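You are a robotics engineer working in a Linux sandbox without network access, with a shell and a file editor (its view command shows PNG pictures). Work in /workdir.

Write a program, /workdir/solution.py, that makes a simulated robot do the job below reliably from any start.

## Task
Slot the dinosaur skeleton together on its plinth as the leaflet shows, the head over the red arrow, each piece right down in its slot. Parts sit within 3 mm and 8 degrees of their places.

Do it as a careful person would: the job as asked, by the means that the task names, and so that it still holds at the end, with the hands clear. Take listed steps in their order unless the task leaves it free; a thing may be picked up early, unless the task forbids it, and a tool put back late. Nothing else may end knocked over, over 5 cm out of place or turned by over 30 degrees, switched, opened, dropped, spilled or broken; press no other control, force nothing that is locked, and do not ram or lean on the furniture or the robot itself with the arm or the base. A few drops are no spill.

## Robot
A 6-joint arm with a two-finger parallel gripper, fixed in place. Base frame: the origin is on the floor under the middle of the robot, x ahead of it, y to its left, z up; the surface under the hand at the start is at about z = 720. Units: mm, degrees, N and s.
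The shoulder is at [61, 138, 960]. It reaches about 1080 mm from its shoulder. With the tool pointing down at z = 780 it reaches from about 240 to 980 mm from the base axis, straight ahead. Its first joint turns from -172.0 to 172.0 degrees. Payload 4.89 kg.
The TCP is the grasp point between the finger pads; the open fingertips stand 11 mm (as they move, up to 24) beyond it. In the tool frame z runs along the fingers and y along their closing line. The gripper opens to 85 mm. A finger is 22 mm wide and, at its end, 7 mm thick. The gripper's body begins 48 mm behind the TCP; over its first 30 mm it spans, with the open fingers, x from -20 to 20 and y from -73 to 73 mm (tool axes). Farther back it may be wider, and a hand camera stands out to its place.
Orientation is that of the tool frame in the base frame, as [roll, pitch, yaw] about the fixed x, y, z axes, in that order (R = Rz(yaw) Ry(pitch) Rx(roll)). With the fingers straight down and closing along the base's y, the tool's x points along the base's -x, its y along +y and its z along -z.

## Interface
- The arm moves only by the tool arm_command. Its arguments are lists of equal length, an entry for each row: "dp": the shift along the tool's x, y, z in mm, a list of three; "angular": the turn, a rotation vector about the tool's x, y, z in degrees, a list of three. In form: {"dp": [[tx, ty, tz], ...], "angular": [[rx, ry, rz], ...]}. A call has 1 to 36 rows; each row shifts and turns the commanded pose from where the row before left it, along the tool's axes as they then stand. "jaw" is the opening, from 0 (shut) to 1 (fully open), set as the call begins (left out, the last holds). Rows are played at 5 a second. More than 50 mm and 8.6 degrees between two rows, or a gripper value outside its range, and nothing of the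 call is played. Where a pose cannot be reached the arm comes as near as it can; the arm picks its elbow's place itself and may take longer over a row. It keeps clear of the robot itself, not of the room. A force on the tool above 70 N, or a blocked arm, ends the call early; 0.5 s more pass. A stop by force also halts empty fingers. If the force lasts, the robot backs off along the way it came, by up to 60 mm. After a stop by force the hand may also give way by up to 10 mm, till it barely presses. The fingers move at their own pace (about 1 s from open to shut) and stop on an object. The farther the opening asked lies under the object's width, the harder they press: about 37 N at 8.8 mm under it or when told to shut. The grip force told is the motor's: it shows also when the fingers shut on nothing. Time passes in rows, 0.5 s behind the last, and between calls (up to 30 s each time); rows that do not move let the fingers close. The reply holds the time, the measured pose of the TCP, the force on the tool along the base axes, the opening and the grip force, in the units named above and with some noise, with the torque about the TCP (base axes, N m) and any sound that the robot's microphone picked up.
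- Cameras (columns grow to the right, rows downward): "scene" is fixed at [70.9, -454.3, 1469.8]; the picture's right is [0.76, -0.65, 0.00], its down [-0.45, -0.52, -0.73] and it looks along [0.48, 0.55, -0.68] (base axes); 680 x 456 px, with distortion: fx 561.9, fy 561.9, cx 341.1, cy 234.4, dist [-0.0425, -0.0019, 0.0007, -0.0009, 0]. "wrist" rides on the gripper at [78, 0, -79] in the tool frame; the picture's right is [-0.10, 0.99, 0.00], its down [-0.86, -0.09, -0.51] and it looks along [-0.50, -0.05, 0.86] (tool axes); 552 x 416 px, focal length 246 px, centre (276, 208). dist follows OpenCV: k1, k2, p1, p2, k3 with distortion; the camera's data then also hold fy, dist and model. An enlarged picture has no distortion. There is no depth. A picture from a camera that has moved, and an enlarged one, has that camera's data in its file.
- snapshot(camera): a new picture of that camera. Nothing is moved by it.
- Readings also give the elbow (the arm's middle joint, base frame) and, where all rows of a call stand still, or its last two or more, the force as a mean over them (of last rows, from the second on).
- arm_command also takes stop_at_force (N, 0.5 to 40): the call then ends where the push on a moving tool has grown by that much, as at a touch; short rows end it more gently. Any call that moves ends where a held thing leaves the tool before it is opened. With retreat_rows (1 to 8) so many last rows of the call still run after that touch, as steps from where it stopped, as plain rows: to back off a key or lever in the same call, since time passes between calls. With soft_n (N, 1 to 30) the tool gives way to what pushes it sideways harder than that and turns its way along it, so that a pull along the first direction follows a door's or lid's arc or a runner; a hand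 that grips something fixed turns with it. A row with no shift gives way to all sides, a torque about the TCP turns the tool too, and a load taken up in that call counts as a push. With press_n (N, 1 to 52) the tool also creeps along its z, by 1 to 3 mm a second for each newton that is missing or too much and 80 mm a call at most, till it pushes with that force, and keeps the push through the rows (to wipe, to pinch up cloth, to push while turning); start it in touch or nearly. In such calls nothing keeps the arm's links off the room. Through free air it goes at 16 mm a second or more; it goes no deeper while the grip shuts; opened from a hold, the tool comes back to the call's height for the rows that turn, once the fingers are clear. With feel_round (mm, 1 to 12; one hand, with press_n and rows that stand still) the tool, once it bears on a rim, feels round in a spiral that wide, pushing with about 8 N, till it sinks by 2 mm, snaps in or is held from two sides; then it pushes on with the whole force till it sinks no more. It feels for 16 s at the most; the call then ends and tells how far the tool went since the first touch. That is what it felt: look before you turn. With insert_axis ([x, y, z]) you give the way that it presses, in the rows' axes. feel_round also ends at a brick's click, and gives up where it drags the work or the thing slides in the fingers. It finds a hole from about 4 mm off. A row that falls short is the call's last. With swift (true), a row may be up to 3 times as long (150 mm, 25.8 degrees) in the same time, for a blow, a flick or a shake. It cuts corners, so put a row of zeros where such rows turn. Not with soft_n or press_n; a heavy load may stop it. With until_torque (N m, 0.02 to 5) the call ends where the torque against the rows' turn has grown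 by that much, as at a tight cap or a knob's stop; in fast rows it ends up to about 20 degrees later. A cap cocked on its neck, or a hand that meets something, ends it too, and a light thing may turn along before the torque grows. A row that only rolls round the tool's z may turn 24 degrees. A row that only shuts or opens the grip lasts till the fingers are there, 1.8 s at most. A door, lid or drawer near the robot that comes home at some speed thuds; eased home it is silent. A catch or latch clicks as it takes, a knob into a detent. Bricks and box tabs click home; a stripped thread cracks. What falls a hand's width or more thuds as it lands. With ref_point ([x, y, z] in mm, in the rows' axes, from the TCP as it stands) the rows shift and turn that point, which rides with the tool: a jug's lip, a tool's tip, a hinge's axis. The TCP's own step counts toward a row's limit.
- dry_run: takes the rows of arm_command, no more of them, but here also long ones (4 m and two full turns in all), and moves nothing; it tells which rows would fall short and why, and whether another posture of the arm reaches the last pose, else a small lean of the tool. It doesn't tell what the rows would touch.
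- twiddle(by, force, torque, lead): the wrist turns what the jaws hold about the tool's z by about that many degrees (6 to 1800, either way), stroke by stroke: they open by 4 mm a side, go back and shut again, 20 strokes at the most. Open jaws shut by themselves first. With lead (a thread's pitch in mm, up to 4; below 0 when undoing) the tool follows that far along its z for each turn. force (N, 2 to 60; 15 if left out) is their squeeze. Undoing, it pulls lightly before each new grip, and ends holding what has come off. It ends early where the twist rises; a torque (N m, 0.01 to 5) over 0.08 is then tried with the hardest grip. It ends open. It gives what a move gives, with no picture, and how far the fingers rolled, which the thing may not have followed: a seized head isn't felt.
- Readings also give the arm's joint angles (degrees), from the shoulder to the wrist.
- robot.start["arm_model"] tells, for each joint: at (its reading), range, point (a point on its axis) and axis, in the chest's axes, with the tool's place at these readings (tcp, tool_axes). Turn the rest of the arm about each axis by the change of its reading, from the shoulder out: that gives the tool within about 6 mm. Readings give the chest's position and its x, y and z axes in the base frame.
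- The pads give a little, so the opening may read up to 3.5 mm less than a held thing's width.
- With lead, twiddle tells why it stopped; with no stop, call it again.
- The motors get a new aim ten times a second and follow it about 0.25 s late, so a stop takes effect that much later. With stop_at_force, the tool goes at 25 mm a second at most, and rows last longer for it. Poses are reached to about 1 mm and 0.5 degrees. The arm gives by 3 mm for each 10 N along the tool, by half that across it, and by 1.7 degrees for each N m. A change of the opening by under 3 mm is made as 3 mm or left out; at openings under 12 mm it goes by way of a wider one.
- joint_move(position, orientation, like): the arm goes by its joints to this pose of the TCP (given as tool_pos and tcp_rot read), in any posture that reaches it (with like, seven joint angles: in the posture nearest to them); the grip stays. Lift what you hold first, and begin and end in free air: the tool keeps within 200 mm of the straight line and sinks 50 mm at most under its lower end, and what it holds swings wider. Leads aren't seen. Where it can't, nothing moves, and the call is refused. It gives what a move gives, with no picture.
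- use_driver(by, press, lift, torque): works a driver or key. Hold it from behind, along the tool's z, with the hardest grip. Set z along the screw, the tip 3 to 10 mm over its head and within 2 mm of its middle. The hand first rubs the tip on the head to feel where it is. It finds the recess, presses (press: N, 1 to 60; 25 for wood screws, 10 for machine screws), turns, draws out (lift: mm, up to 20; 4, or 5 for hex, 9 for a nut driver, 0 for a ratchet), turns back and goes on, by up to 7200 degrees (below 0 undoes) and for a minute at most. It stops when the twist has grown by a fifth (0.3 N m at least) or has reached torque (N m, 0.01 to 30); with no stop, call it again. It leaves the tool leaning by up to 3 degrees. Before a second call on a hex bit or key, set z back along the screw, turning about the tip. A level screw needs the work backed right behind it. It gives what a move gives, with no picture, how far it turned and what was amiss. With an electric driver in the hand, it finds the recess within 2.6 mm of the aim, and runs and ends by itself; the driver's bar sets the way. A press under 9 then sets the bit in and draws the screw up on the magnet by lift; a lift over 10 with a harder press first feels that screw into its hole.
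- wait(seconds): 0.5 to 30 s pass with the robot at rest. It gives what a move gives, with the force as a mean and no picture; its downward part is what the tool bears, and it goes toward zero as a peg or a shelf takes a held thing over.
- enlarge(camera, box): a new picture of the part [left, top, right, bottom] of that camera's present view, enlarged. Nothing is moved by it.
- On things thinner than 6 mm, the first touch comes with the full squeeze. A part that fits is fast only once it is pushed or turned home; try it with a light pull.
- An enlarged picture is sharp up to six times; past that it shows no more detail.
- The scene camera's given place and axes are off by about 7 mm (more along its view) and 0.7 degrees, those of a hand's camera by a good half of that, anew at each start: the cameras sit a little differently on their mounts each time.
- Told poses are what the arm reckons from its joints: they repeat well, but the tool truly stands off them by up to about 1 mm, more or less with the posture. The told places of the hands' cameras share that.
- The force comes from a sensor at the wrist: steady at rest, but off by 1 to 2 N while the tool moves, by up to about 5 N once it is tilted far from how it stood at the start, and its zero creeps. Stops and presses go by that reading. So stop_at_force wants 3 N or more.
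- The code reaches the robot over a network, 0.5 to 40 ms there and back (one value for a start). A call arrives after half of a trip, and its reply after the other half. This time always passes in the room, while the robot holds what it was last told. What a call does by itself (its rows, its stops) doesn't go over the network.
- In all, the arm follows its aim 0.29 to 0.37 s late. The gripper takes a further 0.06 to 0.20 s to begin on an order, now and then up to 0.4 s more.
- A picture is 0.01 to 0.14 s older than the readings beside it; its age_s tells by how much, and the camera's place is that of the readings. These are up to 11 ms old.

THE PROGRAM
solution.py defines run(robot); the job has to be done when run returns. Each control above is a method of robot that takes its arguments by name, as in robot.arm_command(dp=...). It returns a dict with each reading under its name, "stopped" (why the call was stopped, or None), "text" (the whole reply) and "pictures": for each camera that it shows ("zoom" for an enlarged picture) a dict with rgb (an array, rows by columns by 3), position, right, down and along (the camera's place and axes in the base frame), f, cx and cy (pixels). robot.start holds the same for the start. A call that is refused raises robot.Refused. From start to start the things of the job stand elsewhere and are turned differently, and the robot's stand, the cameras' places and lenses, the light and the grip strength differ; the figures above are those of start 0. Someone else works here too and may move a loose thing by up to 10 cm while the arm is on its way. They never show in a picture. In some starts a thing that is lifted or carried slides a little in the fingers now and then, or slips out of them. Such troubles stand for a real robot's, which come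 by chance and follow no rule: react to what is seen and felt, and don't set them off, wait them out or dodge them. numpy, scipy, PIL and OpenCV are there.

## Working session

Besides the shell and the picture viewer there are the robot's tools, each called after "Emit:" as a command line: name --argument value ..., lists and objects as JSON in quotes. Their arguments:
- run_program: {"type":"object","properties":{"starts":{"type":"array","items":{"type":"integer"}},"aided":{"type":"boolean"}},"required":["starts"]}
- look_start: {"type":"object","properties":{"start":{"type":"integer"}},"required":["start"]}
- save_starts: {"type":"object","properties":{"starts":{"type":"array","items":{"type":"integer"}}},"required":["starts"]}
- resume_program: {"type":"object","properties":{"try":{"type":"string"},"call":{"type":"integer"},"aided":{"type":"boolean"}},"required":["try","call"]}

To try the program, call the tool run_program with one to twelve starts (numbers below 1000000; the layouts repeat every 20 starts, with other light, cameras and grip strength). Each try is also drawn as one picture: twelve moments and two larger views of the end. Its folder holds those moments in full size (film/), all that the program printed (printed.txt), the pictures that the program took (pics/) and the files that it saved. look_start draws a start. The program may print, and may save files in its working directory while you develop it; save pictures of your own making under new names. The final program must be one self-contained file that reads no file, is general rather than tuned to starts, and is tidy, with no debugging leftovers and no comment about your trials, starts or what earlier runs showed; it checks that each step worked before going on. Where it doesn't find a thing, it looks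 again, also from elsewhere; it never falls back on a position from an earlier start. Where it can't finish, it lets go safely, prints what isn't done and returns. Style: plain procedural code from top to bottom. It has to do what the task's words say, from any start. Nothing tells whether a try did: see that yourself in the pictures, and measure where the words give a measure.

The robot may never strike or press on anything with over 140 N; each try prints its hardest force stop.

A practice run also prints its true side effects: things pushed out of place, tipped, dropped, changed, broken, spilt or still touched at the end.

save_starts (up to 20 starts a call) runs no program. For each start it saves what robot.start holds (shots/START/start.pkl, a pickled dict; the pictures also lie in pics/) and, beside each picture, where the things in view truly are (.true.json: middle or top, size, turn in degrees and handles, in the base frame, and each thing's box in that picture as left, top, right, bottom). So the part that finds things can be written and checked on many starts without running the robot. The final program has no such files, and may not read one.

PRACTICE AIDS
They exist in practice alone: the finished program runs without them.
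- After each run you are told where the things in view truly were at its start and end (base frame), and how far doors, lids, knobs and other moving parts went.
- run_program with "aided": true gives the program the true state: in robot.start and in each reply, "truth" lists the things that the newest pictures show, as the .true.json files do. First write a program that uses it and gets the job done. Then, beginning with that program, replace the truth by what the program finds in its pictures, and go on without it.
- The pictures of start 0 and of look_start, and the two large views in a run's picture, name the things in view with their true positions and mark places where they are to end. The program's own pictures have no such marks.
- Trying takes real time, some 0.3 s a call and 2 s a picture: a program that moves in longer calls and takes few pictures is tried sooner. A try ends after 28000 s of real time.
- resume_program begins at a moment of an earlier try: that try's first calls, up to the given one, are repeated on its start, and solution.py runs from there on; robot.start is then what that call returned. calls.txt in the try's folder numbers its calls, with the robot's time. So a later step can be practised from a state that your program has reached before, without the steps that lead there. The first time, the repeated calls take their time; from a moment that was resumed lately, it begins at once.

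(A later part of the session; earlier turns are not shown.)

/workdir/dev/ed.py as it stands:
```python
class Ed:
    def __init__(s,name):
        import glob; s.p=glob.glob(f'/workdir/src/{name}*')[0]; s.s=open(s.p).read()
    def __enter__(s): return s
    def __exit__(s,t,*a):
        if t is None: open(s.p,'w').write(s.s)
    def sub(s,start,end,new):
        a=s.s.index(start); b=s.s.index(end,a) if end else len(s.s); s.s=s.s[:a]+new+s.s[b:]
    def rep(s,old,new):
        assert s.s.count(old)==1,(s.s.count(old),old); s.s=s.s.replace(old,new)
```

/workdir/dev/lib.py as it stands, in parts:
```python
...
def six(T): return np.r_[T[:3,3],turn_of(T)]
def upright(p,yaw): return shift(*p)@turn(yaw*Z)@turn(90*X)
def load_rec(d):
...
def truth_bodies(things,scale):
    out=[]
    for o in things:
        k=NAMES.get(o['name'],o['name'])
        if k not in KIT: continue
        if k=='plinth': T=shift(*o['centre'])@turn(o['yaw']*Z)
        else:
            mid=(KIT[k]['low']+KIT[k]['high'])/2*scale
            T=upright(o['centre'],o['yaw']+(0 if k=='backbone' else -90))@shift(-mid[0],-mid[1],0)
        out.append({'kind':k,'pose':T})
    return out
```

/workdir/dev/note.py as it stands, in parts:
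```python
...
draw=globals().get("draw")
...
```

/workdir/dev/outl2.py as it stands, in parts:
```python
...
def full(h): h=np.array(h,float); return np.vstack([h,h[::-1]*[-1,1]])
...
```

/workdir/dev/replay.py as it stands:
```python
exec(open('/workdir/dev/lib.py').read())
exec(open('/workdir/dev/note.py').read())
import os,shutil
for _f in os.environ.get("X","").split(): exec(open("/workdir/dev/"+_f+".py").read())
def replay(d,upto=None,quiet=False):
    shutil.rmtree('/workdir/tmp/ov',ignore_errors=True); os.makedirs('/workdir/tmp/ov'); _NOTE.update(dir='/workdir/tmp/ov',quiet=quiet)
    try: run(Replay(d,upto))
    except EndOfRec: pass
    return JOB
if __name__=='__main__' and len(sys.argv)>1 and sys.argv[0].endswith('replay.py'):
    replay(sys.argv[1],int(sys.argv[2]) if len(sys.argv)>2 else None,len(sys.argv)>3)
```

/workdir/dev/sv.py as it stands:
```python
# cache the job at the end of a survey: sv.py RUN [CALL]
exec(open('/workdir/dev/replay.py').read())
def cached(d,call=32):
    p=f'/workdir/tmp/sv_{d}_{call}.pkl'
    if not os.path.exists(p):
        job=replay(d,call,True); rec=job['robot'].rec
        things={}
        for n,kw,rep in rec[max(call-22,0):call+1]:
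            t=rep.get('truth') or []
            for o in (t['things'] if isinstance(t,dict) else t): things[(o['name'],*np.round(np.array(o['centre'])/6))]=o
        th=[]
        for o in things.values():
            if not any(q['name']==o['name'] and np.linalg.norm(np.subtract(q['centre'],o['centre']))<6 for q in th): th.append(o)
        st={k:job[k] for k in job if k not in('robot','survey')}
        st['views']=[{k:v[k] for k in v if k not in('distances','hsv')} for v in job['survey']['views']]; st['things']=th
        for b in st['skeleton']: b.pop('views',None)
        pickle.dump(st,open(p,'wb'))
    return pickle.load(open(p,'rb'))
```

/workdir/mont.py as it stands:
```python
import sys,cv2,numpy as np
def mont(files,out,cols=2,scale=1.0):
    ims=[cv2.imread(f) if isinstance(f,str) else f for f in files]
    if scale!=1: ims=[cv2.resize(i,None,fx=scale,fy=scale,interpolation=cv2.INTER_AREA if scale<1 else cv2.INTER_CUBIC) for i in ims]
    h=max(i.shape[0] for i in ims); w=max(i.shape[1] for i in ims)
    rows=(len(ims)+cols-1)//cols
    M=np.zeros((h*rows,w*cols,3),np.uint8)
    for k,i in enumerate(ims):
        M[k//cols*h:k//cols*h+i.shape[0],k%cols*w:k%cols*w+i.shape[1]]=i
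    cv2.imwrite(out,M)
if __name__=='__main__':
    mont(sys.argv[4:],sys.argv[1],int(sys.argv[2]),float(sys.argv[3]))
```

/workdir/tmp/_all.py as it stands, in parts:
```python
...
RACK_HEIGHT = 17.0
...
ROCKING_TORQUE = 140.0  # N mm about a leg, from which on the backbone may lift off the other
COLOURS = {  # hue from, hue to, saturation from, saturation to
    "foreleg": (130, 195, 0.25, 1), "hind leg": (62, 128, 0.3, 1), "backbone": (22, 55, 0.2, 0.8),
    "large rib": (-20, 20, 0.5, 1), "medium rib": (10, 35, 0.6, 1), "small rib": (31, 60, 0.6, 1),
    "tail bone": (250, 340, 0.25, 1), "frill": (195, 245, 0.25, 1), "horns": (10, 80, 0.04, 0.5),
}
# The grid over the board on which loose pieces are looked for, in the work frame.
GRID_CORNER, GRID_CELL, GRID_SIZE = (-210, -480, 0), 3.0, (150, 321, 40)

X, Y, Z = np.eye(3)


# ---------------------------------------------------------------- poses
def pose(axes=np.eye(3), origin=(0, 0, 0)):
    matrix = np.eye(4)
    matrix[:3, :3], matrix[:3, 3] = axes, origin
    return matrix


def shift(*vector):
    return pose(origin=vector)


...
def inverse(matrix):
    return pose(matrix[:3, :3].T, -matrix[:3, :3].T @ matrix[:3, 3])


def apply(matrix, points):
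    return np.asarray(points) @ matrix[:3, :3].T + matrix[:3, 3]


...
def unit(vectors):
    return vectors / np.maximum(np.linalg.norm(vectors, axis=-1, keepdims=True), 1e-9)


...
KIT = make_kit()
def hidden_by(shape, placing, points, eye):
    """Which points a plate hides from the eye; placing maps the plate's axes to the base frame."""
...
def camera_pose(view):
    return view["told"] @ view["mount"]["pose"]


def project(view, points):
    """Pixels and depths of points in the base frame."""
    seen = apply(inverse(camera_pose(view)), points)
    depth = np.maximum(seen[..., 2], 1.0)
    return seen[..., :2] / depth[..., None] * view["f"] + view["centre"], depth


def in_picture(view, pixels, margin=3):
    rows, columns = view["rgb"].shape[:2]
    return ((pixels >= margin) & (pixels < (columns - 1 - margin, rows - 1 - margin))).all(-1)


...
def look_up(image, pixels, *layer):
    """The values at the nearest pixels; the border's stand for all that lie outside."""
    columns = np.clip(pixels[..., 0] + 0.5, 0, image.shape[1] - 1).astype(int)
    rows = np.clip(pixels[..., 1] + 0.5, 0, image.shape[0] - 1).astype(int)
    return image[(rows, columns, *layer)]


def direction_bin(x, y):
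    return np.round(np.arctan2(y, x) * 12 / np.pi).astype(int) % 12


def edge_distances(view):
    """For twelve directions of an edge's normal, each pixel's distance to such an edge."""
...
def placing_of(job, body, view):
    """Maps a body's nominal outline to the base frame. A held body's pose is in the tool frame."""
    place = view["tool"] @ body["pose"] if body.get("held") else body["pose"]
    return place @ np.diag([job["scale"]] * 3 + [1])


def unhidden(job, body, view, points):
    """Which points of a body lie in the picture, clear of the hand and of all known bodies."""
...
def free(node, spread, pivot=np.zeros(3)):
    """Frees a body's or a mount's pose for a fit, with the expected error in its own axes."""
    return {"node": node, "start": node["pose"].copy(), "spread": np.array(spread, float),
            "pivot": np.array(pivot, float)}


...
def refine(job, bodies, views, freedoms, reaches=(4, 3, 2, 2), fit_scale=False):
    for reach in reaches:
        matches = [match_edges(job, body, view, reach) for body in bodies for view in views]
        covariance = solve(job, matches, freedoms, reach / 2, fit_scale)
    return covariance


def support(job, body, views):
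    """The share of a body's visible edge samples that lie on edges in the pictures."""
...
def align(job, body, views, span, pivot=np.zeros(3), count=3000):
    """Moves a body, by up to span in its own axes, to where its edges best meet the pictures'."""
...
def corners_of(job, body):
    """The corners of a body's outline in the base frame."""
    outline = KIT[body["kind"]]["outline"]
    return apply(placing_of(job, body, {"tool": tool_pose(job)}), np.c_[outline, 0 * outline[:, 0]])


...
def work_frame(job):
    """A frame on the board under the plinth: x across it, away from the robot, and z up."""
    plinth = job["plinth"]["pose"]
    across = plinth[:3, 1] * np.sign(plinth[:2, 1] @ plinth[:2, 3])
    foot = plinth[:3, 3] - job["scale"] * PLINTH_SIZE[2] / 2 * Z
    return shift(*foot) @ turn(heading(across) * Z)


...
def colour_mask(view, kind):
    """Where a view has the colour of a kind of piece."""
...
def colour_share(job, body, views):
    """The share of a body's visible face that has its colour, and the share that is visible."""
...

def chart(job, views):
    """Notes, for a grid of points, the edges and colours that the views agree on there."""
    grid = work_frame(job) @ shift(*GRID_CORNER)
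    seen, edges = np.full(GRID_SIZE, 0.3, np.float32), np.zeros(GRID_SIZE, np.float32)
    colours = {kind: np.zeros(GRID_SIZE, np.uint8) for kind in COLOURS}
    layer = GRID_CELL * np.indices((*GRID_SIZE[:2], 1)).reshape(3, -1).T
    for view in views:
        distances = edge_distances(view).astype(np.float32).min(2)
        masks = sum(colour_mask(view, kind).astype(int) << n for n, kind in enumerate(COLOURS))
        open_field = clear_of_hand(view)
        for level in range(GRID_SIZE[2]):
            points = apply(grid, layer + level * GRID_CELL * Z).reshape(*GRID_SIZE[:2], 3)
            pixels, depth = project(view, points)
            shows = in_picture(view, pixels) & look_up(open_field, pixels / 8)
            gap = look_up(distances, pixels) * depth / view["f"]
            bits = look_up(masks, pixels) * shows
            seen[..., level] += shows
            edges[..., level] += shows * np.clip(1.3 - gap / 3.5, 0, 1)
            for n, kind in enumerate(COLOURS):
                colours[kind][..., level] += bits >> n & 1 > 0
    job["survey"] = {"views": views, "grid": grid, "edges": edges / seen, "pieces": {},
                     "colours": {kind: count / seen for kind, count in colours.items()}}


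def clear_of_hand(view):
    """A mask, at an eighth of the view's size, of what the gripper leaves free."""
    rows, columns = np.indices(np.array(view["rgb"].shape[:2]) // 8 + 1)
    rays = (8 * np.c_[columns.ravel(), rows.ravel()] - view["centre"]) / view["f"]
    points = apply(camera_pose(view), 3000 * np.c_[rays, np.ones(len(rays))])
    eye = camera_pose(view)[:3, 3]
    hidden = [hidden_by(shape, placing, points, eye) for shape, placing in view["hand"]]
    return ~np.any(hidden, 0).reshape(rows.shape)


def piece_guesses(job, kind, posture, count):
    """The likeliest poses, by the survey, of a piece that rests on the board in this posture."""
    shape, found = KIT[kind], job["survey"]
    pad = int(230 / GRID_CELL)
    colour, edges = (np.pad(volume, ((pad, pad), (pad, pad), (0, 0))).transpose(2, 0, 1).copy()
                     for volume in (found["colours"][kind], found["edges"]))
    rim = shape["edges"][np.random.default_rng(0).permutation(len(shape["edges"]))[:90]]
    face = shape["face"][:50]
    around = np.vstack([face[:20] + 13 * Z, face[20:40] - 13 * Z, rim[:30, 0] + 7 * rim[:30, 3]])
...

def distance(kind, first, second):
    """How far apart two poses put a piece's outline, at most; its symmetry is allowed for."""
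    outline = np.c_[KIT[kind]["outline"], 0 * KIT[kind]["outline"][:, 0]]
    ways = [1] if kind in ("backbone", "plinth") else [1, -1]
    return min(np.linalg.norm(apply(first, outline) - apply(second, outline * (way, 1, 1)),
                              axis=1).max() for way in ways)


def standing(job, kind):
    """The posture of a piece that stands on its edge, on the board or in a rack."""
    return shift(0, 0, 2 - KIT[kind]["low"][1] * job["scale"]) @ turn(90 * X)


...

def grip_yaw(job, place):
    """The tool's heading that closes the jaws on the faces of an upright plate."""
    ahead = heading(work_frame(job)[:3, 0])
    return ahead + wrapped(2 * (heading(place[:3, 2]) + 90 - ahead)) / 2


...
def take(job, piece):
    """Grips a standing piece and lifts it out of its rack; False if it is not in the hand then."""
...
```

View /workdir/tmp/m.png

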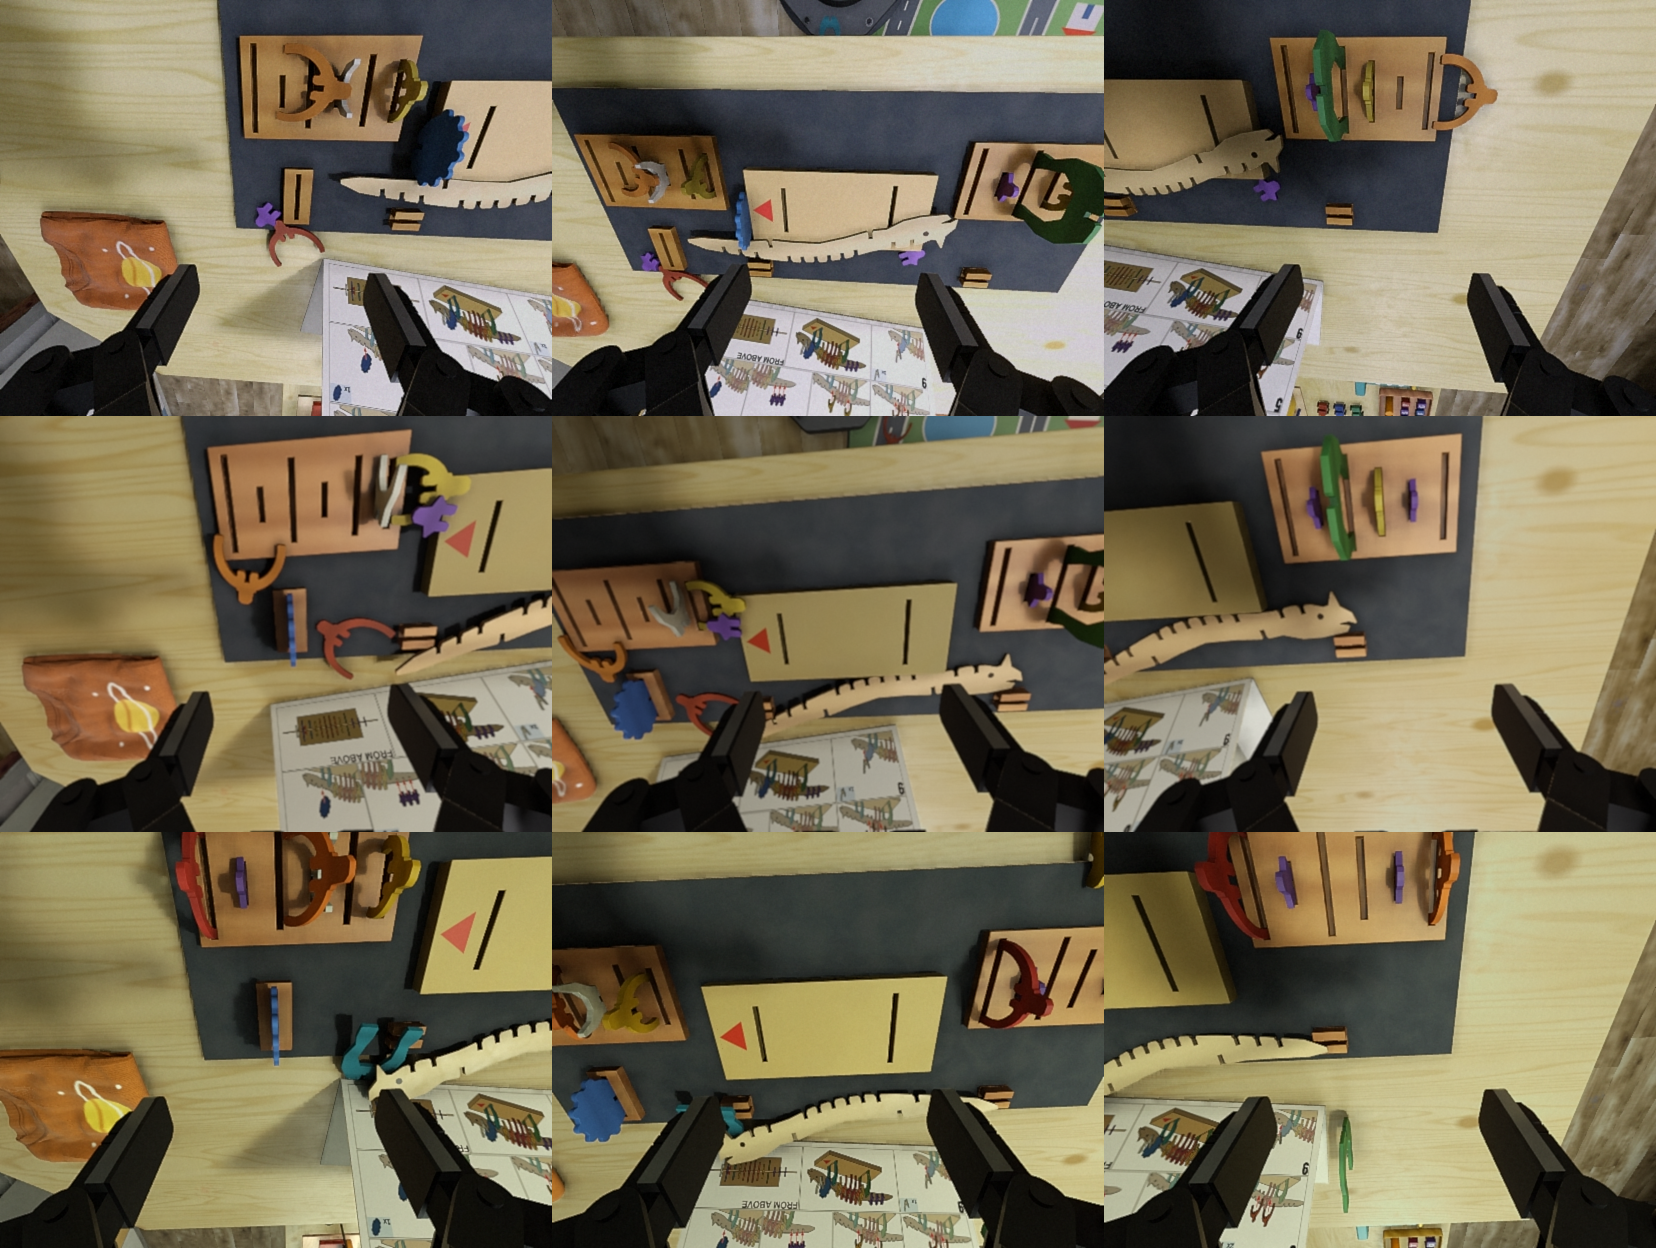

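```bash
cd /workdir && cp -r src tmp/src_029 && python3 - <<'E'
exec(open('/workdir/dev/ed.py').read())
with Ed('20') as e:
    e.sub('COLOURS = {','X, Y, Z = np.eye(3)','''COLOURS = {  # hue from, hue to, saturation from, saturation to
    "foreleg": (125, 200, 0.25, 1), "hind leg": (62, 135, 0.3, 1), "backbone": (22, 55, 0.2, 0.8),
    "large rib": (-20, 21, 0.45, 1), "medium rib": (8, 35, 0.55, 1), "small rib": (25, 62, 0.55, 1),
    "frill": (195, 245, 0.25, 1), "horns": (10, 80, 0.02, 0.6), "tail bone": (250, 352, 0.22, 1),
}
# The grid over the board on which loose pieces are looked for, in the work frame, and the
# directions of edge that are told apart there.
GRID_CORNER, GRID_CELL, GRID_SIZE = (-240, -495, -12), 3.0, (160, 331, 60)
TANGENTS = np.array([way / np.linalg.norm(way) for way in np.array([*np.ndindex(3, 3, 3)])[:13] - 1])

''')
with Ed('60') as e:
    e.sub('def chart(job','def clear_of_hand','''def evidence_in(view):
    """For each pixel: its nearness to an edge along each tangent, its kinds' colours, and a one."""
    rows, columns = np.indices(view["rgb"].shape[:2])
    rays = (np.dstack([columns, rows]) - view["centre"]) / view["f"]
    layers = []
    for tangent in TANGENTS @ camera_pose(view)[:3, :3]:
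        x, y = (tangent[:2] - tangent[2] * rays).transpose(2, 0, 1)
        gap = edge_distances(view)[rows, columns, direction_bin(y, -x)].astype(np.float32)
        layers.append(np.clip(1.3 - gap / 3, 0, 1))
    layers += [colour_mask(view, kind) for kind in COLOURS] + [np.ones(rows.shape)]
    shows = clear_of_hand(view)[rows // 8, columns // 8] & in_picture(view, np.dstack([columns, rows]))
    return np.dstack([(100 * layer * shows).astype(np.uint8) for layer in layers])


def chart(job, views):
    """Notes, for a grid of points, the edges and colours that the views agree on there."""
    grid = work_frame(job) @ shift(*GRID_CORNER)
    layer = GRID_CELL * np.indices((*GRID_SIZE[:2], 1))[..., 0].transpose(1, 2, 0)
    images, levels = [evidence_in(view) for view in views], []
    for height in GRID_CELL * np.arange(GRID_SIZE[2]):
        points = apply(grid, layer + height * Z)
        total = sum(look_up(image, project(view, points)[0]).astype(np.float32)
                    for view, image in zip(views, images))
        levels.append((100 * total / (total[..., -1:] + 70)).astype(np.uint8))
    job["survey"] = {"views": views, "grid": grid, "evidence": np.stack(levels, 2), "pieces": {}}


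''')
    e.sub('def piece_guesses','def distance(','''def probes(job, kind, turns):
    """Where, for each turn of a piece, the survey should show its edges and colour, or should not.

    Gives offsets in grid cells from the piece's origin, the evidence's channels, and weights.
    """
    shape, colour = KIT[kind], len(TANGENTS) + list(COLOURS).index(kind)
    rim = shape["edges"][shape["edges"][:, 1, 2] == 0]
    rim, face = rim[np.random.default_rng(0).permutation(len(rim))[:90]], shape["face"][:30]
    points = np.vstack([rim[:, 0], face, rim[:30, 0] + 6 * (rim[:30, 2] + rim[:30, 3])])
    channels = np.full((len(turns), len(points)), colour)
    channels[:, :90] = abs(rim[:, 1] @ (TANGENTS @ turns).transpose(0, 2, 1)).argmax(2)
    weights = np.repeat([1 / 90, 0.35 / 30, -0.3 / 30], [90, 30, 30])
    return points @ turns.transpose(0, 2, 1) * job["scale"] / GRID_CELL, channels, weights


def postures(kind, fallen):
    """Turns that a loose piece may have in the work frame: standing, or also lying and leaning."""
    if not fallen:
        yaws = np.arange(0, 360, 0.25) if kind == "backbone" else np.arange(0, 180, 0.5)
        angles = np.c_[yaws, 0 * yaws + 90, 0 * yaws]
    else:
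        random, count = np.random.default_rng(0), 20000
        angles = random.uniform(-180, 180, (count, 3))
        angles[::2, 1] = random.normal(0, 18, count // 2) + random.choice([0, 180], count // 2)
        level = slice(None) if kind == "backbone" else slice(1, None, 4)
        angles[level, 2] *= 0.04
    return Rotation.from_euler("ZXZ", angles, degrees=True).as_matrix()


def rough_guesses(job, kind, fallen):
    """Tries each posture with a point of the piece's rim on each of the likeliest grid points."""
    evidence = job["survey"]["evidence"]
    strides, colour = np.array(evidence.strides[:3]), len(TANGENTS) + list(COLOURS).index(kind)
    likely = evidence[..., :len(TANGENTS)].max(3) * np.minimum(evidence[..., colour] + 10.0, 50)
    seeds = np.argwhere(likely >= np.partition(likely.ravel(), -6000)[-6000])
    starts, heights = seeds @ strides, seeds[:, 2] * GRID_CELL + GRID_CORNER[2]
    lowest, highest = (-11, 150) if fallen else (-3, 6)
    found = []
    for turns in np.array_split(postures(kind, fallen), 20):
        offsets, channels, weights = probes(job, kind, turns)
        for number, axes in enumerate(turns):
            anchor = offsets[number, number % 90]
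            steps = np.round(offsets[number] - anchor).astype(int) @ strides + channels[number]
            foot = (KIT[kind]["outline"] @ axes[2, :2]).min() * job["scale"] - anchor[2] * GRID_CELL
            first = evidence.take(starts + steps[:16, None], mode="wrap").sum(0)
            first *= (heights + foot > lowest) & (heights + foot < highest)
            some = np.argpartition(first, -40)[-40:]
            scores = evidence.take(starts[some, None] + steps, mode="wrap") @ weights
            found += [(scores[k], axes, seeds[some[k]] - anchor)
                      for k in np.argsort(-scores)[:1 if fallen else 6] if first[some[k]]]
    return sorted(found, key=lambda guess: -guess[0])[:400]


def piece_guesses(job, kind, fallen, count):
    """The likeliest poses of a loose piece by the survey, each bettered in small random steps."""
    evidence, random = job["survey"]["evidence"], np.random.default_rng(0)
    scores, turns, origins = map(np.array, zip(*rough_guesses(job, kind, fallen)))
    middle = KIT[kind]["face"].mean(0) * job["scale"] / GRID_CELL
    swing = np.array([5, 1, 1] if kind == "backbone" else [5, 5, 5]) * (1 if fallen else Y)
    for size in np.linspace(1, 0.2, 150):
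        twists, steps = size * random.normal(size=(2, len(turns), 3))
        tried = turns @ Rotation.from_rotvec(swing * twists, degrees=True).as_matrix()
        moved = origins + (turns - tried) @ middle + steps * (0.6, 0.6, 0.6 * fallen)
        offsets, channels, weights = probes(job, kind, tried)
        cells = np.round(offsets + moved[:, None]).astype(int) @ evidence.strides[:3]
        new = evidence.take(cells + channels, mode="wrap") @ weights
        better = new > scores
        scores[better], turns[better], origins[better] = new[better], tried[better], moved[better]
    distinct = []
    for k in np.argsort(-scores):
        guess = job["survey"]["grid"] @ pose(turns[k], origins[k] * GRID_CELL)
        if len(distinct) < count and all(distance(kind, guess, other) > 14 for other in distinct):
            distinct.append(guess)
            _SC[id(guess)] = scores[k]  #D
    return distinct


_SC = {}  #D
''')
E
cat > dev/t9.py <<'E'
exec(open('/workdir/dev/sv.py').read())
def centre(job,kind,P): return apply(P,np.r_[(KIT[kind]['low']+KIT[kind]['high'])/2*job['scale'],0])
def matches(job,kind,P,o): return np.linalg.norm(centre(job,kind,P)-o['centre'])<9 and abs(np.degrees(np.arccos(np.clip(P[2,1],-1,1)))-o['tilt'])<18
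def sets(which):
    out=[]
    for f in sorted(glob.glob('/workdir/tmp/sv_*')):
        d,c=f[len('/workdir/tmp/sv_'):-4].rsplit('_',1)
        if {'old':c=='32','up':c=='40','fallen':int(c)>110}[which]: out.append((d,int(c)))
    return out
if sys.argv[0].endswith('t9.py'):
  fallen=sys.argv[1]=='fallen'
  for d,c in sets(sys.argv[1]):
    job=cached(d,c); t=time.time(); chart(job,job['views']); t1=time.time(); line=[]; W=inverse(work_frame(job))
    for kind in COLOURS:
        T=[o for o in job['things'] if NAMES.get(o['name'],o['name'])==kind and abs(apply(W,o['centre'])/(230,480,200)).max()<1]
        if fallen: T=[o for o in T if o['tilt']>10 or o['foot_top_z'][0]+W[2,3]>7]
        if not T: continue
        G=piece_guesses(job,kind,fallen,30)
        rk=[next((k for k,g in enumerate(G) if matches(job,kind,g,o)),None) for o in T]
        line.append(kind[:2]+' '+','.join(('X' if k is None else f'{k}:{_SC[id(G[k])]:.0f}')+(f"t{o['tilt']}" if fallen else '') for k,o in zip(rk,T)))
    print(d[4:],' | '.join(line),' %.0fs %.0fs'%(t1-t,time.time()-t1),flush=True)
E
export OMP_NUM_THREADS=1; python3 dev/t9.py up > /tmp/o1 2>&1 & python3 dev/t9.py fallen > /tmp/o2 2>&1; wait; cat /tmp/o1 /tmp/o2
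```

```text
start14 fo 0:85 | hi 0:88 | ba 0:84 | la 0:88,1:85 | me 1:66,0:72 | sm 4:57,0:64 | fr 0:84 | ho X | ta 1:63,X,0:71  4s 7s
start15 fo 0:82 | hi 0:78 | ba 0:81 | la 0:84,1:77 | me 2:63,0:71 | sm 0:66,1:65 | fr 0:81 | ho X | ta 2:55,0:64,1:57  4s 7s
start1 fo 0:84 | hi 0:78 | ba 0:83 | la 1:74,0:80 | me 1:63,0:71 | sm X,X | fr 0:82 | ho 4:60 | ta X,1:59,0:67  4s 7s
start4 fo 0:83 | hi 0:78 | ba 0:84 | la 1:70,0:72 | me 1:67,0:68 | sm 5:51,0:64 | fr 0:81 | ho X | ta X,X,0:62  4s 7s
start7 fo 0:84 | hi 0:80 | ba 0:77 | la 0:82,1:78 | me 1:66,0:71 | sm 0:67,3:59 | fr 0:83 | ho X | ta 1:63,0:66,2:60  4s 7s
start9 fo 0:83 | hi 0:84 | ba 0:77 | la 0:80,1:71 | me 1:60,0:66 | sm 1:64,0:70 | fr 0:84 | ho X | ta 1:61,X,0:63  4s 8s
start14 ba 0:85t90 | la 0:93t84 | me 1:82t73,0:87t107 | ta 1:89t90,0:93t89  4s 43s
start15 ba Xt91 | la 0:101t90 | me 2:85t103 | sm 23:73t82 | ho Xt71 | ta 0:88t87  4s 73s
start1 ba Xt0 | fr 0:90t1 | ta 0:79t128  4s 29s
start4 ba 0:87t96 | la 0:89t81 | me 0:80t107 | sm 0:88t108  4s 45s
start7 fo 0:74t112 | ba 0:87t108 | me 12:68t32 | sm 7:74t107,11:71t1  4s 50s
start9 hi 0:87t104 | ba Xt112 | la 0:92t104,Xt109 | sm 0:95t100,Xt105  4s 50s
```

```bash
cd /workdir && python3 - <<'E'
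exec(open('/workdir/dev/ed.py').read())
with Ed('60') as e:
    e.rep('''    chart(job, views)
''','''    job["survey"] = {"views": views, "grid": work @ shift(*GRID_CORNER)}
''')
    e.sub('def evidence_in','def probes','''def uncovered(job, view):
    """A mask of what the hand and the known bodies leave free of a view."""
    rows, columns = np.indices(np.array(view["rgb"].shape[:2]) // 8 + 1)
    rays = (8 * np.c_[columns.ravel(), rows.ravel()] + 4 - view["centre"]) / view["f"]
    points = apply(camera_pose(view), 3000 * np.c_[rays, np.ones(len(rays))])
    eye = camera_pose(view)[:3, 3]
    hidden = np.any([hidden_by(shape, placing, points, eye) for shape, placing in view["hand"]], 0)
    pixels = np.dstack(np.indices(view["rgb"].shape[:2])[::-1])
    mask = ~look_up(hidden.reshape(rows.shape), pixels // 8) & in_picture(view, pixels)
    mask = mask.astype(np.uint8)
    for body in job["bodies"]:
        shape, placing = KIT[body["kind"]], placing_of(job, body, view)
        for z in np.linspace(-shape["half"], shape["half"], 7):
            outline = project(view, apply(placing, np.insert(shape["outline"], 2, z, 1)))[0]
            cv2.fillPoly(mask, [np.round(outline).astype(np.int32)], 0)
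    return mask


def evidence_in(view):
    """For each pixel, in percent: its nearness to an edge along each tangent, and its colours."""
    if "evidence" not in view:
        rows, columns = np.indices(view["rgb"].shape[:2])
        rays = (np.dstack([columns, rows]) - view["centre"]) / view["f"]
        layers = []
        for tangent in TANGENTS @ camera_pose(view)[:3, :3]:
            x, y = (tangent[:2] - tangent[2] * rays).transpose(2, 0, 1)
            gap = edge_distances(view)[rows, columns, direction_bin(y, -x)].astype(np.float32)
            layers.append(np.clip(1.3 - gap / 3, 0, 1))
        layers += [colour_mask(view, kind) for kind in COLOURS] + [np.ones(rows.shape)]
        view["evidence"] = np.dstack([(100 * layer).astype(np.uint8) for layer in layers])
    return view["evidence"]


def chart(job):
    """The survey's mean evidence at each point of the grid, apart from the known bodies."""
    views, levels = job["survey"]["views"], []
    images = [evidence_in(view) * uncovered(job, view)[..., None] for view in views]
    layer = GRID_CELL * np.indices((*GRID_SIZE[:2], 1))[..., 0].transpose(1, 2, 0)
    for height in GRID_CELL * np.arange(GRID_SIZE[2]):
        points = apply(job["survey"]["grid"], layer + height * Z)
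        total = sum(look_up(image, project(view, points)[0]).astype(np.float32)
                    for view, image in zip(views, images))
        levels.append((100 * total / (total[..., -1:] + 70)).astype(np.uint8))
    return np.stack(levels, 2)


''')
    e.sub('def rough_guesses','    scores, turns, origins = map','''def rough_guesses(job, evidence, kind, fallen):
    """Tries each posture with a point of the piece's rim on each of the likeliest edge points."""
    strides, colour = np.array(evidence.strides[:3]), len(TANGENTS) + list(COLOURS).index(kind)
    seeds = []
    for channel in range(len(TANGENTS)):
        likely = evidence[..., channel] * np.minimum(evidence[..., colour] + 15.0, 50)
        seeds.append(np.c_[np.unravel_index(np.argpartition(-likely, 4000, None)[:4000], GRID_SIZE)])
    lowest, highest = (-12, 150) if fallen else (-3, 6)
    found = {}
    for turns in np.array_split(postures(kind, fallen), 20):
        for axes, offsets, channels in zip(turns, *probes(job, kind, turns)):
            anchor = job["random"].integers(90)
            cells = seeds[channels[anchor]]
            foot = (KIT[kind]["outline"] @ axes[2, :2]).min() * job["scale"] + GRID_CORNER[2]
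            foot = foot + (cells[:, 2] - offsets[anchor, 2]) * GRID_CELL
            cells = cells[(foot > lowest) & (foot < highest)]
            steps = np.round(offsets - offsets[anchor]).astype(int) @ strides + channels
            first = evidence.take(cells @ strides + steps[:16, None], mode="wrap").sum(0, np.int16)
            cells = cells[np.argsort(first, kind="stable")[-40:]]
            scores = evidence.take((cells @ strides)[:, None] + steps, mode="wrap") @ PROBE_WEIGHTS
            for k in np.argsort(-scores)[:2 if fallen else 20]:
                origin = cells[k] - offsets[anchor]
                place = tuple((origin + offsets.mean(0))[:2] // 8)
                found.setdefault(place, []).append((scores[k], axes, origin))
    best = [guess for group in found.values() for guess in best_first(group)[:6 if fallen else 3]]
    return best_first(best)[:500]


def best_first(entries):
    return sorted(entries, key=lambda entry: -entry[0])


def piece_guesses(job, kind, fallen, count):
    """The likeliest poses of a loose piece by the survey, each bettered in small random steps."""
    evidence, random = chart(job), job["random"]
''')
    e.rep('zip(*rough_guesses(job, kind, fallen))','zip(*rough_guesses(job, evidence, kind, fallen))')
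    e.rep('offsets, channels, weights = probes(job, kind, tried)','offsets, channels = probes(job, kind, tried)')
    e.rep('mode="wrap") @ weights\n        better','mode="wrap") @ PROBE_WEIGHTS\n        better')
    e.rep('''    weights = np.repeat([1 / 90, 0.35 / 30, -0.3 / 30], [90, 30, 30])
''','')
    e.rep('GRID_CELL, channels, weights','GRID_CELL, channels')
    e.rep("origin, the evidence's channels, and weights.","origin, and the evidence's channels.")
    e.sub('def standing','def grip_yaw','''def upright(piece):
    return piece["pose"][2, 1] > 0.985


def fit_loose(job, piece, views, span):
    """Fits a loose piece near its last pose, and says how well it shows there (0 to 1)."""
    middle = KIT[piece["kind"]]["face"].mean(0) * job["scale"]
    board, long = work_frame(job)[2, 3], piece["kind"] == "backbone"
    racked = upright(piece) and corners_of(job, piece)[:, 2].min() < board + 7
    piece["hidden below"] = board + RACK_HEIGHT * job["scale"] if racked and not long else -np.inf
    spans = np.array([span, 2.5, span, 3, 8, 1] if racked else [span, span, span, 12, 12, 8])
    spans = np.minimum(spans, [99, 99, 99, 99, 1.5, 1.5]) if long else spans
    align(job, piece, views, spans, middle, count=1500)
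    refine(job, [piece], views, [free(piece, 0.7 * spans, middle)])
    return support(job, piece, views) * min(0.7 + colour_share(job, piece, views)[0], 1)


def best_views(job, piece):
    """The views of the survey that show most of a piece's face."""
    ranked = []
    for view in job["survey"]["views"]:
        placing = placing_of(job, piece, view)
        eye = apply(np.linalg.inv(placing), camera_pose(view)[:3, 3])
        points = apply(placing, KIT[piece["kind"]]["face"] + np.sign(eye[2]) * 3.1 * Z)
        sharpness = view["f"] / project(view, points)[1].mean()
        trust = 1 if view["mount"] is job["mounts"]["wrist"] else 0.5
        shown = unhidden(job, piece, view, points).mean() ** 2
        ranked.append((trust * shown * min(abs(unit(eye)[2]), 0.5) * min(sharpness, 1), view))
    return [view for _, view in best_first(ranked)[:4]]


def loose_pieces(job, kind, fallen):
    """What the survey shows that may be a loose piece of this kind, the clearest first."""
    found = [{"kind": kind, "pose": guess} for guess in piece_guesses(job, kind, fallen, 10 + 20 * fallen)]
    for piece in found:
        piece["vol"] = _SC[id(piece["pose"])]  #D
        piece["merit"] = fit_loose(job, piece, best_views(job, piece), 5)
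    distinct = []
    for piece in sorted(found, key=lambda piece: -piece["merit"]):
        if all(distance(kind, piece["pose"], other["pose"]) > 20 for other in distinct):
            distinct.append(piece)
    return distinct


''')
with Ed('20') as e:
    e.rep('''[:13] - 1])
''','''[:13] - 1])
PROBE_WEIGHTS = np.repeat([1 / 90, 0.35 / 30, -0.3 / 30], [90, 30, 30])  # rim, face, surroundings
''')
E
cat > dev/t10.py <<'E'
exec(open('/workdir/dev/t9.py').read())
fallen=sys.argv[1]=='fallen'
for d,c in sets(sys.argv[1])[int(sys.argv[2])::int(sys.argv[3])]:
    job=cached(d,c); t=time.time(); job['random']=np.random.default_rng(0); line=[]; W=inverse(work_frame(job))
    job['survey']={'views':job['views'],'grid':work_frame(job)@shift(*GRID_CORNER)}; job['bodies']=list(job['skeleton'])
    left={kind:[o for o in job['things'] if NAMES.get(o['name'],o['name'])==kind and abs(apply(W,o['centre'])/(230,480,200)).max()<1] for kind in COLOURS}
    for fl in range(1+fallen):
      line=[]
      for kind in COLOURS:
        T=left[kind]
        if not T: continue
        C=loose_pieces(job,kind,fl)
        rk=[next((k for k,p in enumerate(C) if matches(job,kind,p['pose'],o)),None) for o in T]
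        bad=[p for p in C if not any(matches(job,kind,p['pose'],o) for o in T)][:1]
        line.append(kind[:2]+' '+','.join(('X' if k is None else f"{100*C[k]['merit']:.0f}v{C[k]['vol']:.0f}")+(f"t{o['tilt']}" if fl else '') for k,o in zip(rk,T))+''.join(f"/{100*p['merit']:.0f}v{p['vol']:.0f}" for p in bad))
        job['bodies']+=[C[k] for k in rk if k is not None and C[k]['merit']>.6]
        left[kind]=[o for k,o in zip(rk,T) if k is None or C[k]['merit']<=.6]
    print(d[9:],' '.join(line),' %.0fs'%(time.time()-t),flush=True)
E
export OMP_NUM_THREADS=1; python3 dev/t10.py up 0 2 > /tmp/o1 2>&1 & python3 dev/t10.py up 1 2 > /tmp/o2 2>&1; wait; cat /tmp/o1 /tmp/o2
```

```text
Traceback (most recent call last):
  File "/workdir/dev/t10.py", line 12, in <module>
    C=loose_pieces(job,kind,fl)
  File "/workdir/tmp/_all.py", line 934, in loose_pieces
    piece["merit"] = fit_loose(job, piece, best_views(job, piece), 5)
                     ~~~~~~~~~^^^^^^^^^^^^^^^^^^^^^^^^^^^^^^^^^^^^^^^
  File "/workdir/tmp/_all.py", line 906, in fit_loose
    racked = upright(piece) and corners_of(job, piece)[:, 2].min() < board + 7
             ~~~~~~~^^^^^^^
TypeError: upright() missing 1 required positional argument: 'yaw'
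Traceback (most recent call last):
  File "/workdir/dev/t10.py", line 12, in <module>
    C=loose_pieces(job,kind,fl)
  File "/workdir/tmp/_all.py", line 934, in loose_pieces
    piece["merit"] = fit_loose(job, piece, best_views(job, piece), 5)
                     ~~~~~~~~~^^^^^^^^^^^^^^^^^^^^^^^^^^^^^^^^^^^^^^^
  File "/workdir/tmp/_all.py", line 906, in fit_loose
    racked = upright(piece) and corners_of(job, piece)[:, 2].min() < board + 7
             ~~~~~~~^^^^^^^
TypeError: upright() missing 1 required positional argument: 'yaw'
```

```bash
cd /workdir && sed -i 's/def upright(p,yaw)/def upright_at(p,yaw)/; s/T=upright(/T=upright_at(/' dev/lib.py && export OMP_NUM_THREADS=1; python3 dev/t10.py up 0 2 > /tmp/o1 2>&1 & python3 dev/t10.py up 1 2 > /tmp/o2 2>&1; wait; cat /tmp/o1 /tmp/o2
```

```text
14 fo 69v84/36v48 hi 81v87/31v45 ba 78v83/49v77 la 85v86,89v83/42v41 me 80v68,85v75/48v50 sm 82v70,79v73/45v50 fr 84v59/39v43 ho 76v66/66v66 ta 89v77,81v75,82v79/48v44  63s
1 fo 93v57/35v43 hi 71v51/33v46 ba 82v83/62v72 la 91v76,89v80/51v50 me 89v65,85v71/54v56 sm 86v59,83v68/63v59 fr 84v82/46v51 ho 91v75/63v61 ta 65v67,85v67,89v80/49v61  61s
7 fo 78v83/31v44 hi 74v80/58v49 ba 80v76/56v65 la 68v82,87v77/42v49 me 79v69,71v71/51v53 sm 69v72,80v69/57v55 fr 81v82/37v47 ho 85v64/83v74 ta 87v78,72v71,87v72/49v65  58s
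15 fo 70v80/36v41 hi 60v56/35v41 ba 71v80/44v68 la 64v83,78v77/33v42 me 78v67,55v70/45v47 sm 49v66,81v72/54v55 fr 71v79/33v52 ho 80v60/59v61 ta 51v59,55v63,78v69/47v59  64s
4 fo 72v81/35v48 hi 58v76/34v48 ba 69v83/45v74 la 49v68,77v71/37v47 me 81v70,54v68/37v54 sm 34v51,74v75/42v46 fr 68v80/38v49 ho X/71v64 ta X,X,81v71/46v54  63s
9 fo 84v82/33v40 hi 73v82/37v46 ba 80v76/55v64 la 87v79,84v71/53v62 me 84v61,85v67/50v56 sm 67v75,86v79/53v50 fr 85v83/38v39 ho 85v73/63v69 ta 87v76,61v67,84v73/52v57  60s
```

```bash
cd /workdir && export OMP_NUM_THREADS=1; python3 dev/t10.py fallen 0 2 > /tmp/o1 2>&1 & python3 dev/t10.py fallen 1 2 > /tmp/o2 2>&1; wait; cat /tmp/o1 /tmp/o2
```

```text
14 ba Xt90/61v85 la 85v79t84/54v74 me 82v80t73,83v79t107/56v76 ta 76v79t90,84v89t89/65v74  139s
1 ba Xt0/81v83 ta 83v83t128/63v80  98s
7 fo 71v70t112/47v63 ba 74v85t108/66v68 me 79v67t32/62v67 sm 74v73t107,72v72t1/63v73 ho Xt7/76v81  154s
15 hi 58v78t0/47v69 ba 75v87t91/63v88 la 74v82t90/47v73 me 73v75t103/51v71 sm Xt0,Xt82/75v78 ho Xt71/77v86 ta Xt0,40v67t0,68v86t87/62v77  211s
4 ba 75v83t96/55v70 la 74v78t81/51v70 me 83v80t107/50v72 sm Xt0,72v88t108/53v78 ho Xt1/76v98 ta Xt0/59v80  173s
9 hi 75v79t104/52v78 ba 78v80t112/85v80 la 84v70t104,79v75t109/63v72 sm 78v87t100,90v80t105/79v83  132s
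```

```bash
cd /workdir && cat >> dev/t9.py <<'E'
def crop(job,p,v,size=260):
    px=project(v,corners_of(job,p))[0]; c=(px.min(0)+px.max(0))/2; r=max((px.max(0)-px.min(0)).max()*.7,40); up=min(size/2/r,4)
    v=dict(v); im=draw(job,v,[p],up)
    return cv2.getRectSubPix(im,(size,size),tuple(((c+.5)*up).clip(0,np.array(im.shape[1::-1])-1).tolist()))
def prep(d,c):
    job=cached(d,c); job['random']=np.random.default_rng(0)
    job['survey']={'views':job['views'],'grid':work_frame(job)@shift(*GRID_CORNER)}; job['bodies']=list(job['skeleton']); return job
E
cat > /tmp/a.py <<'E'
exec(open('/workdir/dev/t9.py').read())
rows=[]
for d,c,kind,fl in (('029_start7',40,'horns',0),('029_start4',40,'horns',0),('029_start15',170,'horns',1),('029_start1',152,'backbone',1),('029_start14',177,'backbone',1)):
    job=prep(d,c); job['bodies']+=[b for b in truth_bodies([o for o in job['things'] if o.get('tilt',9)<3],job['scale']) if b['kind'] not in(kind,'plinth','tail bone')]
    C=loose_pieces(job,kind,fl)[:3]; W=inverse(work_frame(job))
    print(d,[apply(W,o['centre']).round() for o in job['things'] if NAMES.get(o['name'],o['name'])==kind],[(round(p['merit'],2),apply(W,centre(job,kind,p['pose'])).round()) for p in C])
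    rows.append(np.hstack([crop(job,p,v) for p in C for v in best_views(job,p)[:2]]))
cv2.imwrite('/workdir/tmp/m.png',np.vstack(rows))
E
python3 /tmp/a.py
```

```text
029_start7 [array([ -50., -257.,   29.])] [(np.float64(0.9), array([-216.,  -31.,   26.])), (np.float64(0.87), array([ -50., -257.,   30.])), (np.float64(0.52), array([ -83., -444.,   26.]))]
029_start4 [array([ -50., -251.,   29.])] [(np.float64(0.65), array([-219.,   29.,   28.])), (np.float64(0.6), array([229.,  48.,  24.])), (np.float64(0.55), array([230.,  16.,  25.]))]
029_start15 [array([ -51., -202.,   34.])] [(np.float64(0.79), array([198., -95.,   6.])), (np.float64(0.77), array([ 193., -139.,   16.])), (np.float64(0.75), array([ 224., -296.,    7.]))]
029_start1 [array([114.,  46.,  48.])] [(np.float64(0.82), array([195., -89.,  13.])), (np.float64(0.82), array([202., -26.,  13.])), (np.float64(0.8), array([204., -79.,   3.]))]
029_start14 [array([ 53., -30.,  22.])] [(np.float64(0.61), array([208., -57.,   8.])), (np.float64(0.6), array([195., -87.,  21.])), (np.float64(0.59), array([211., -27.,  13.]))]
```

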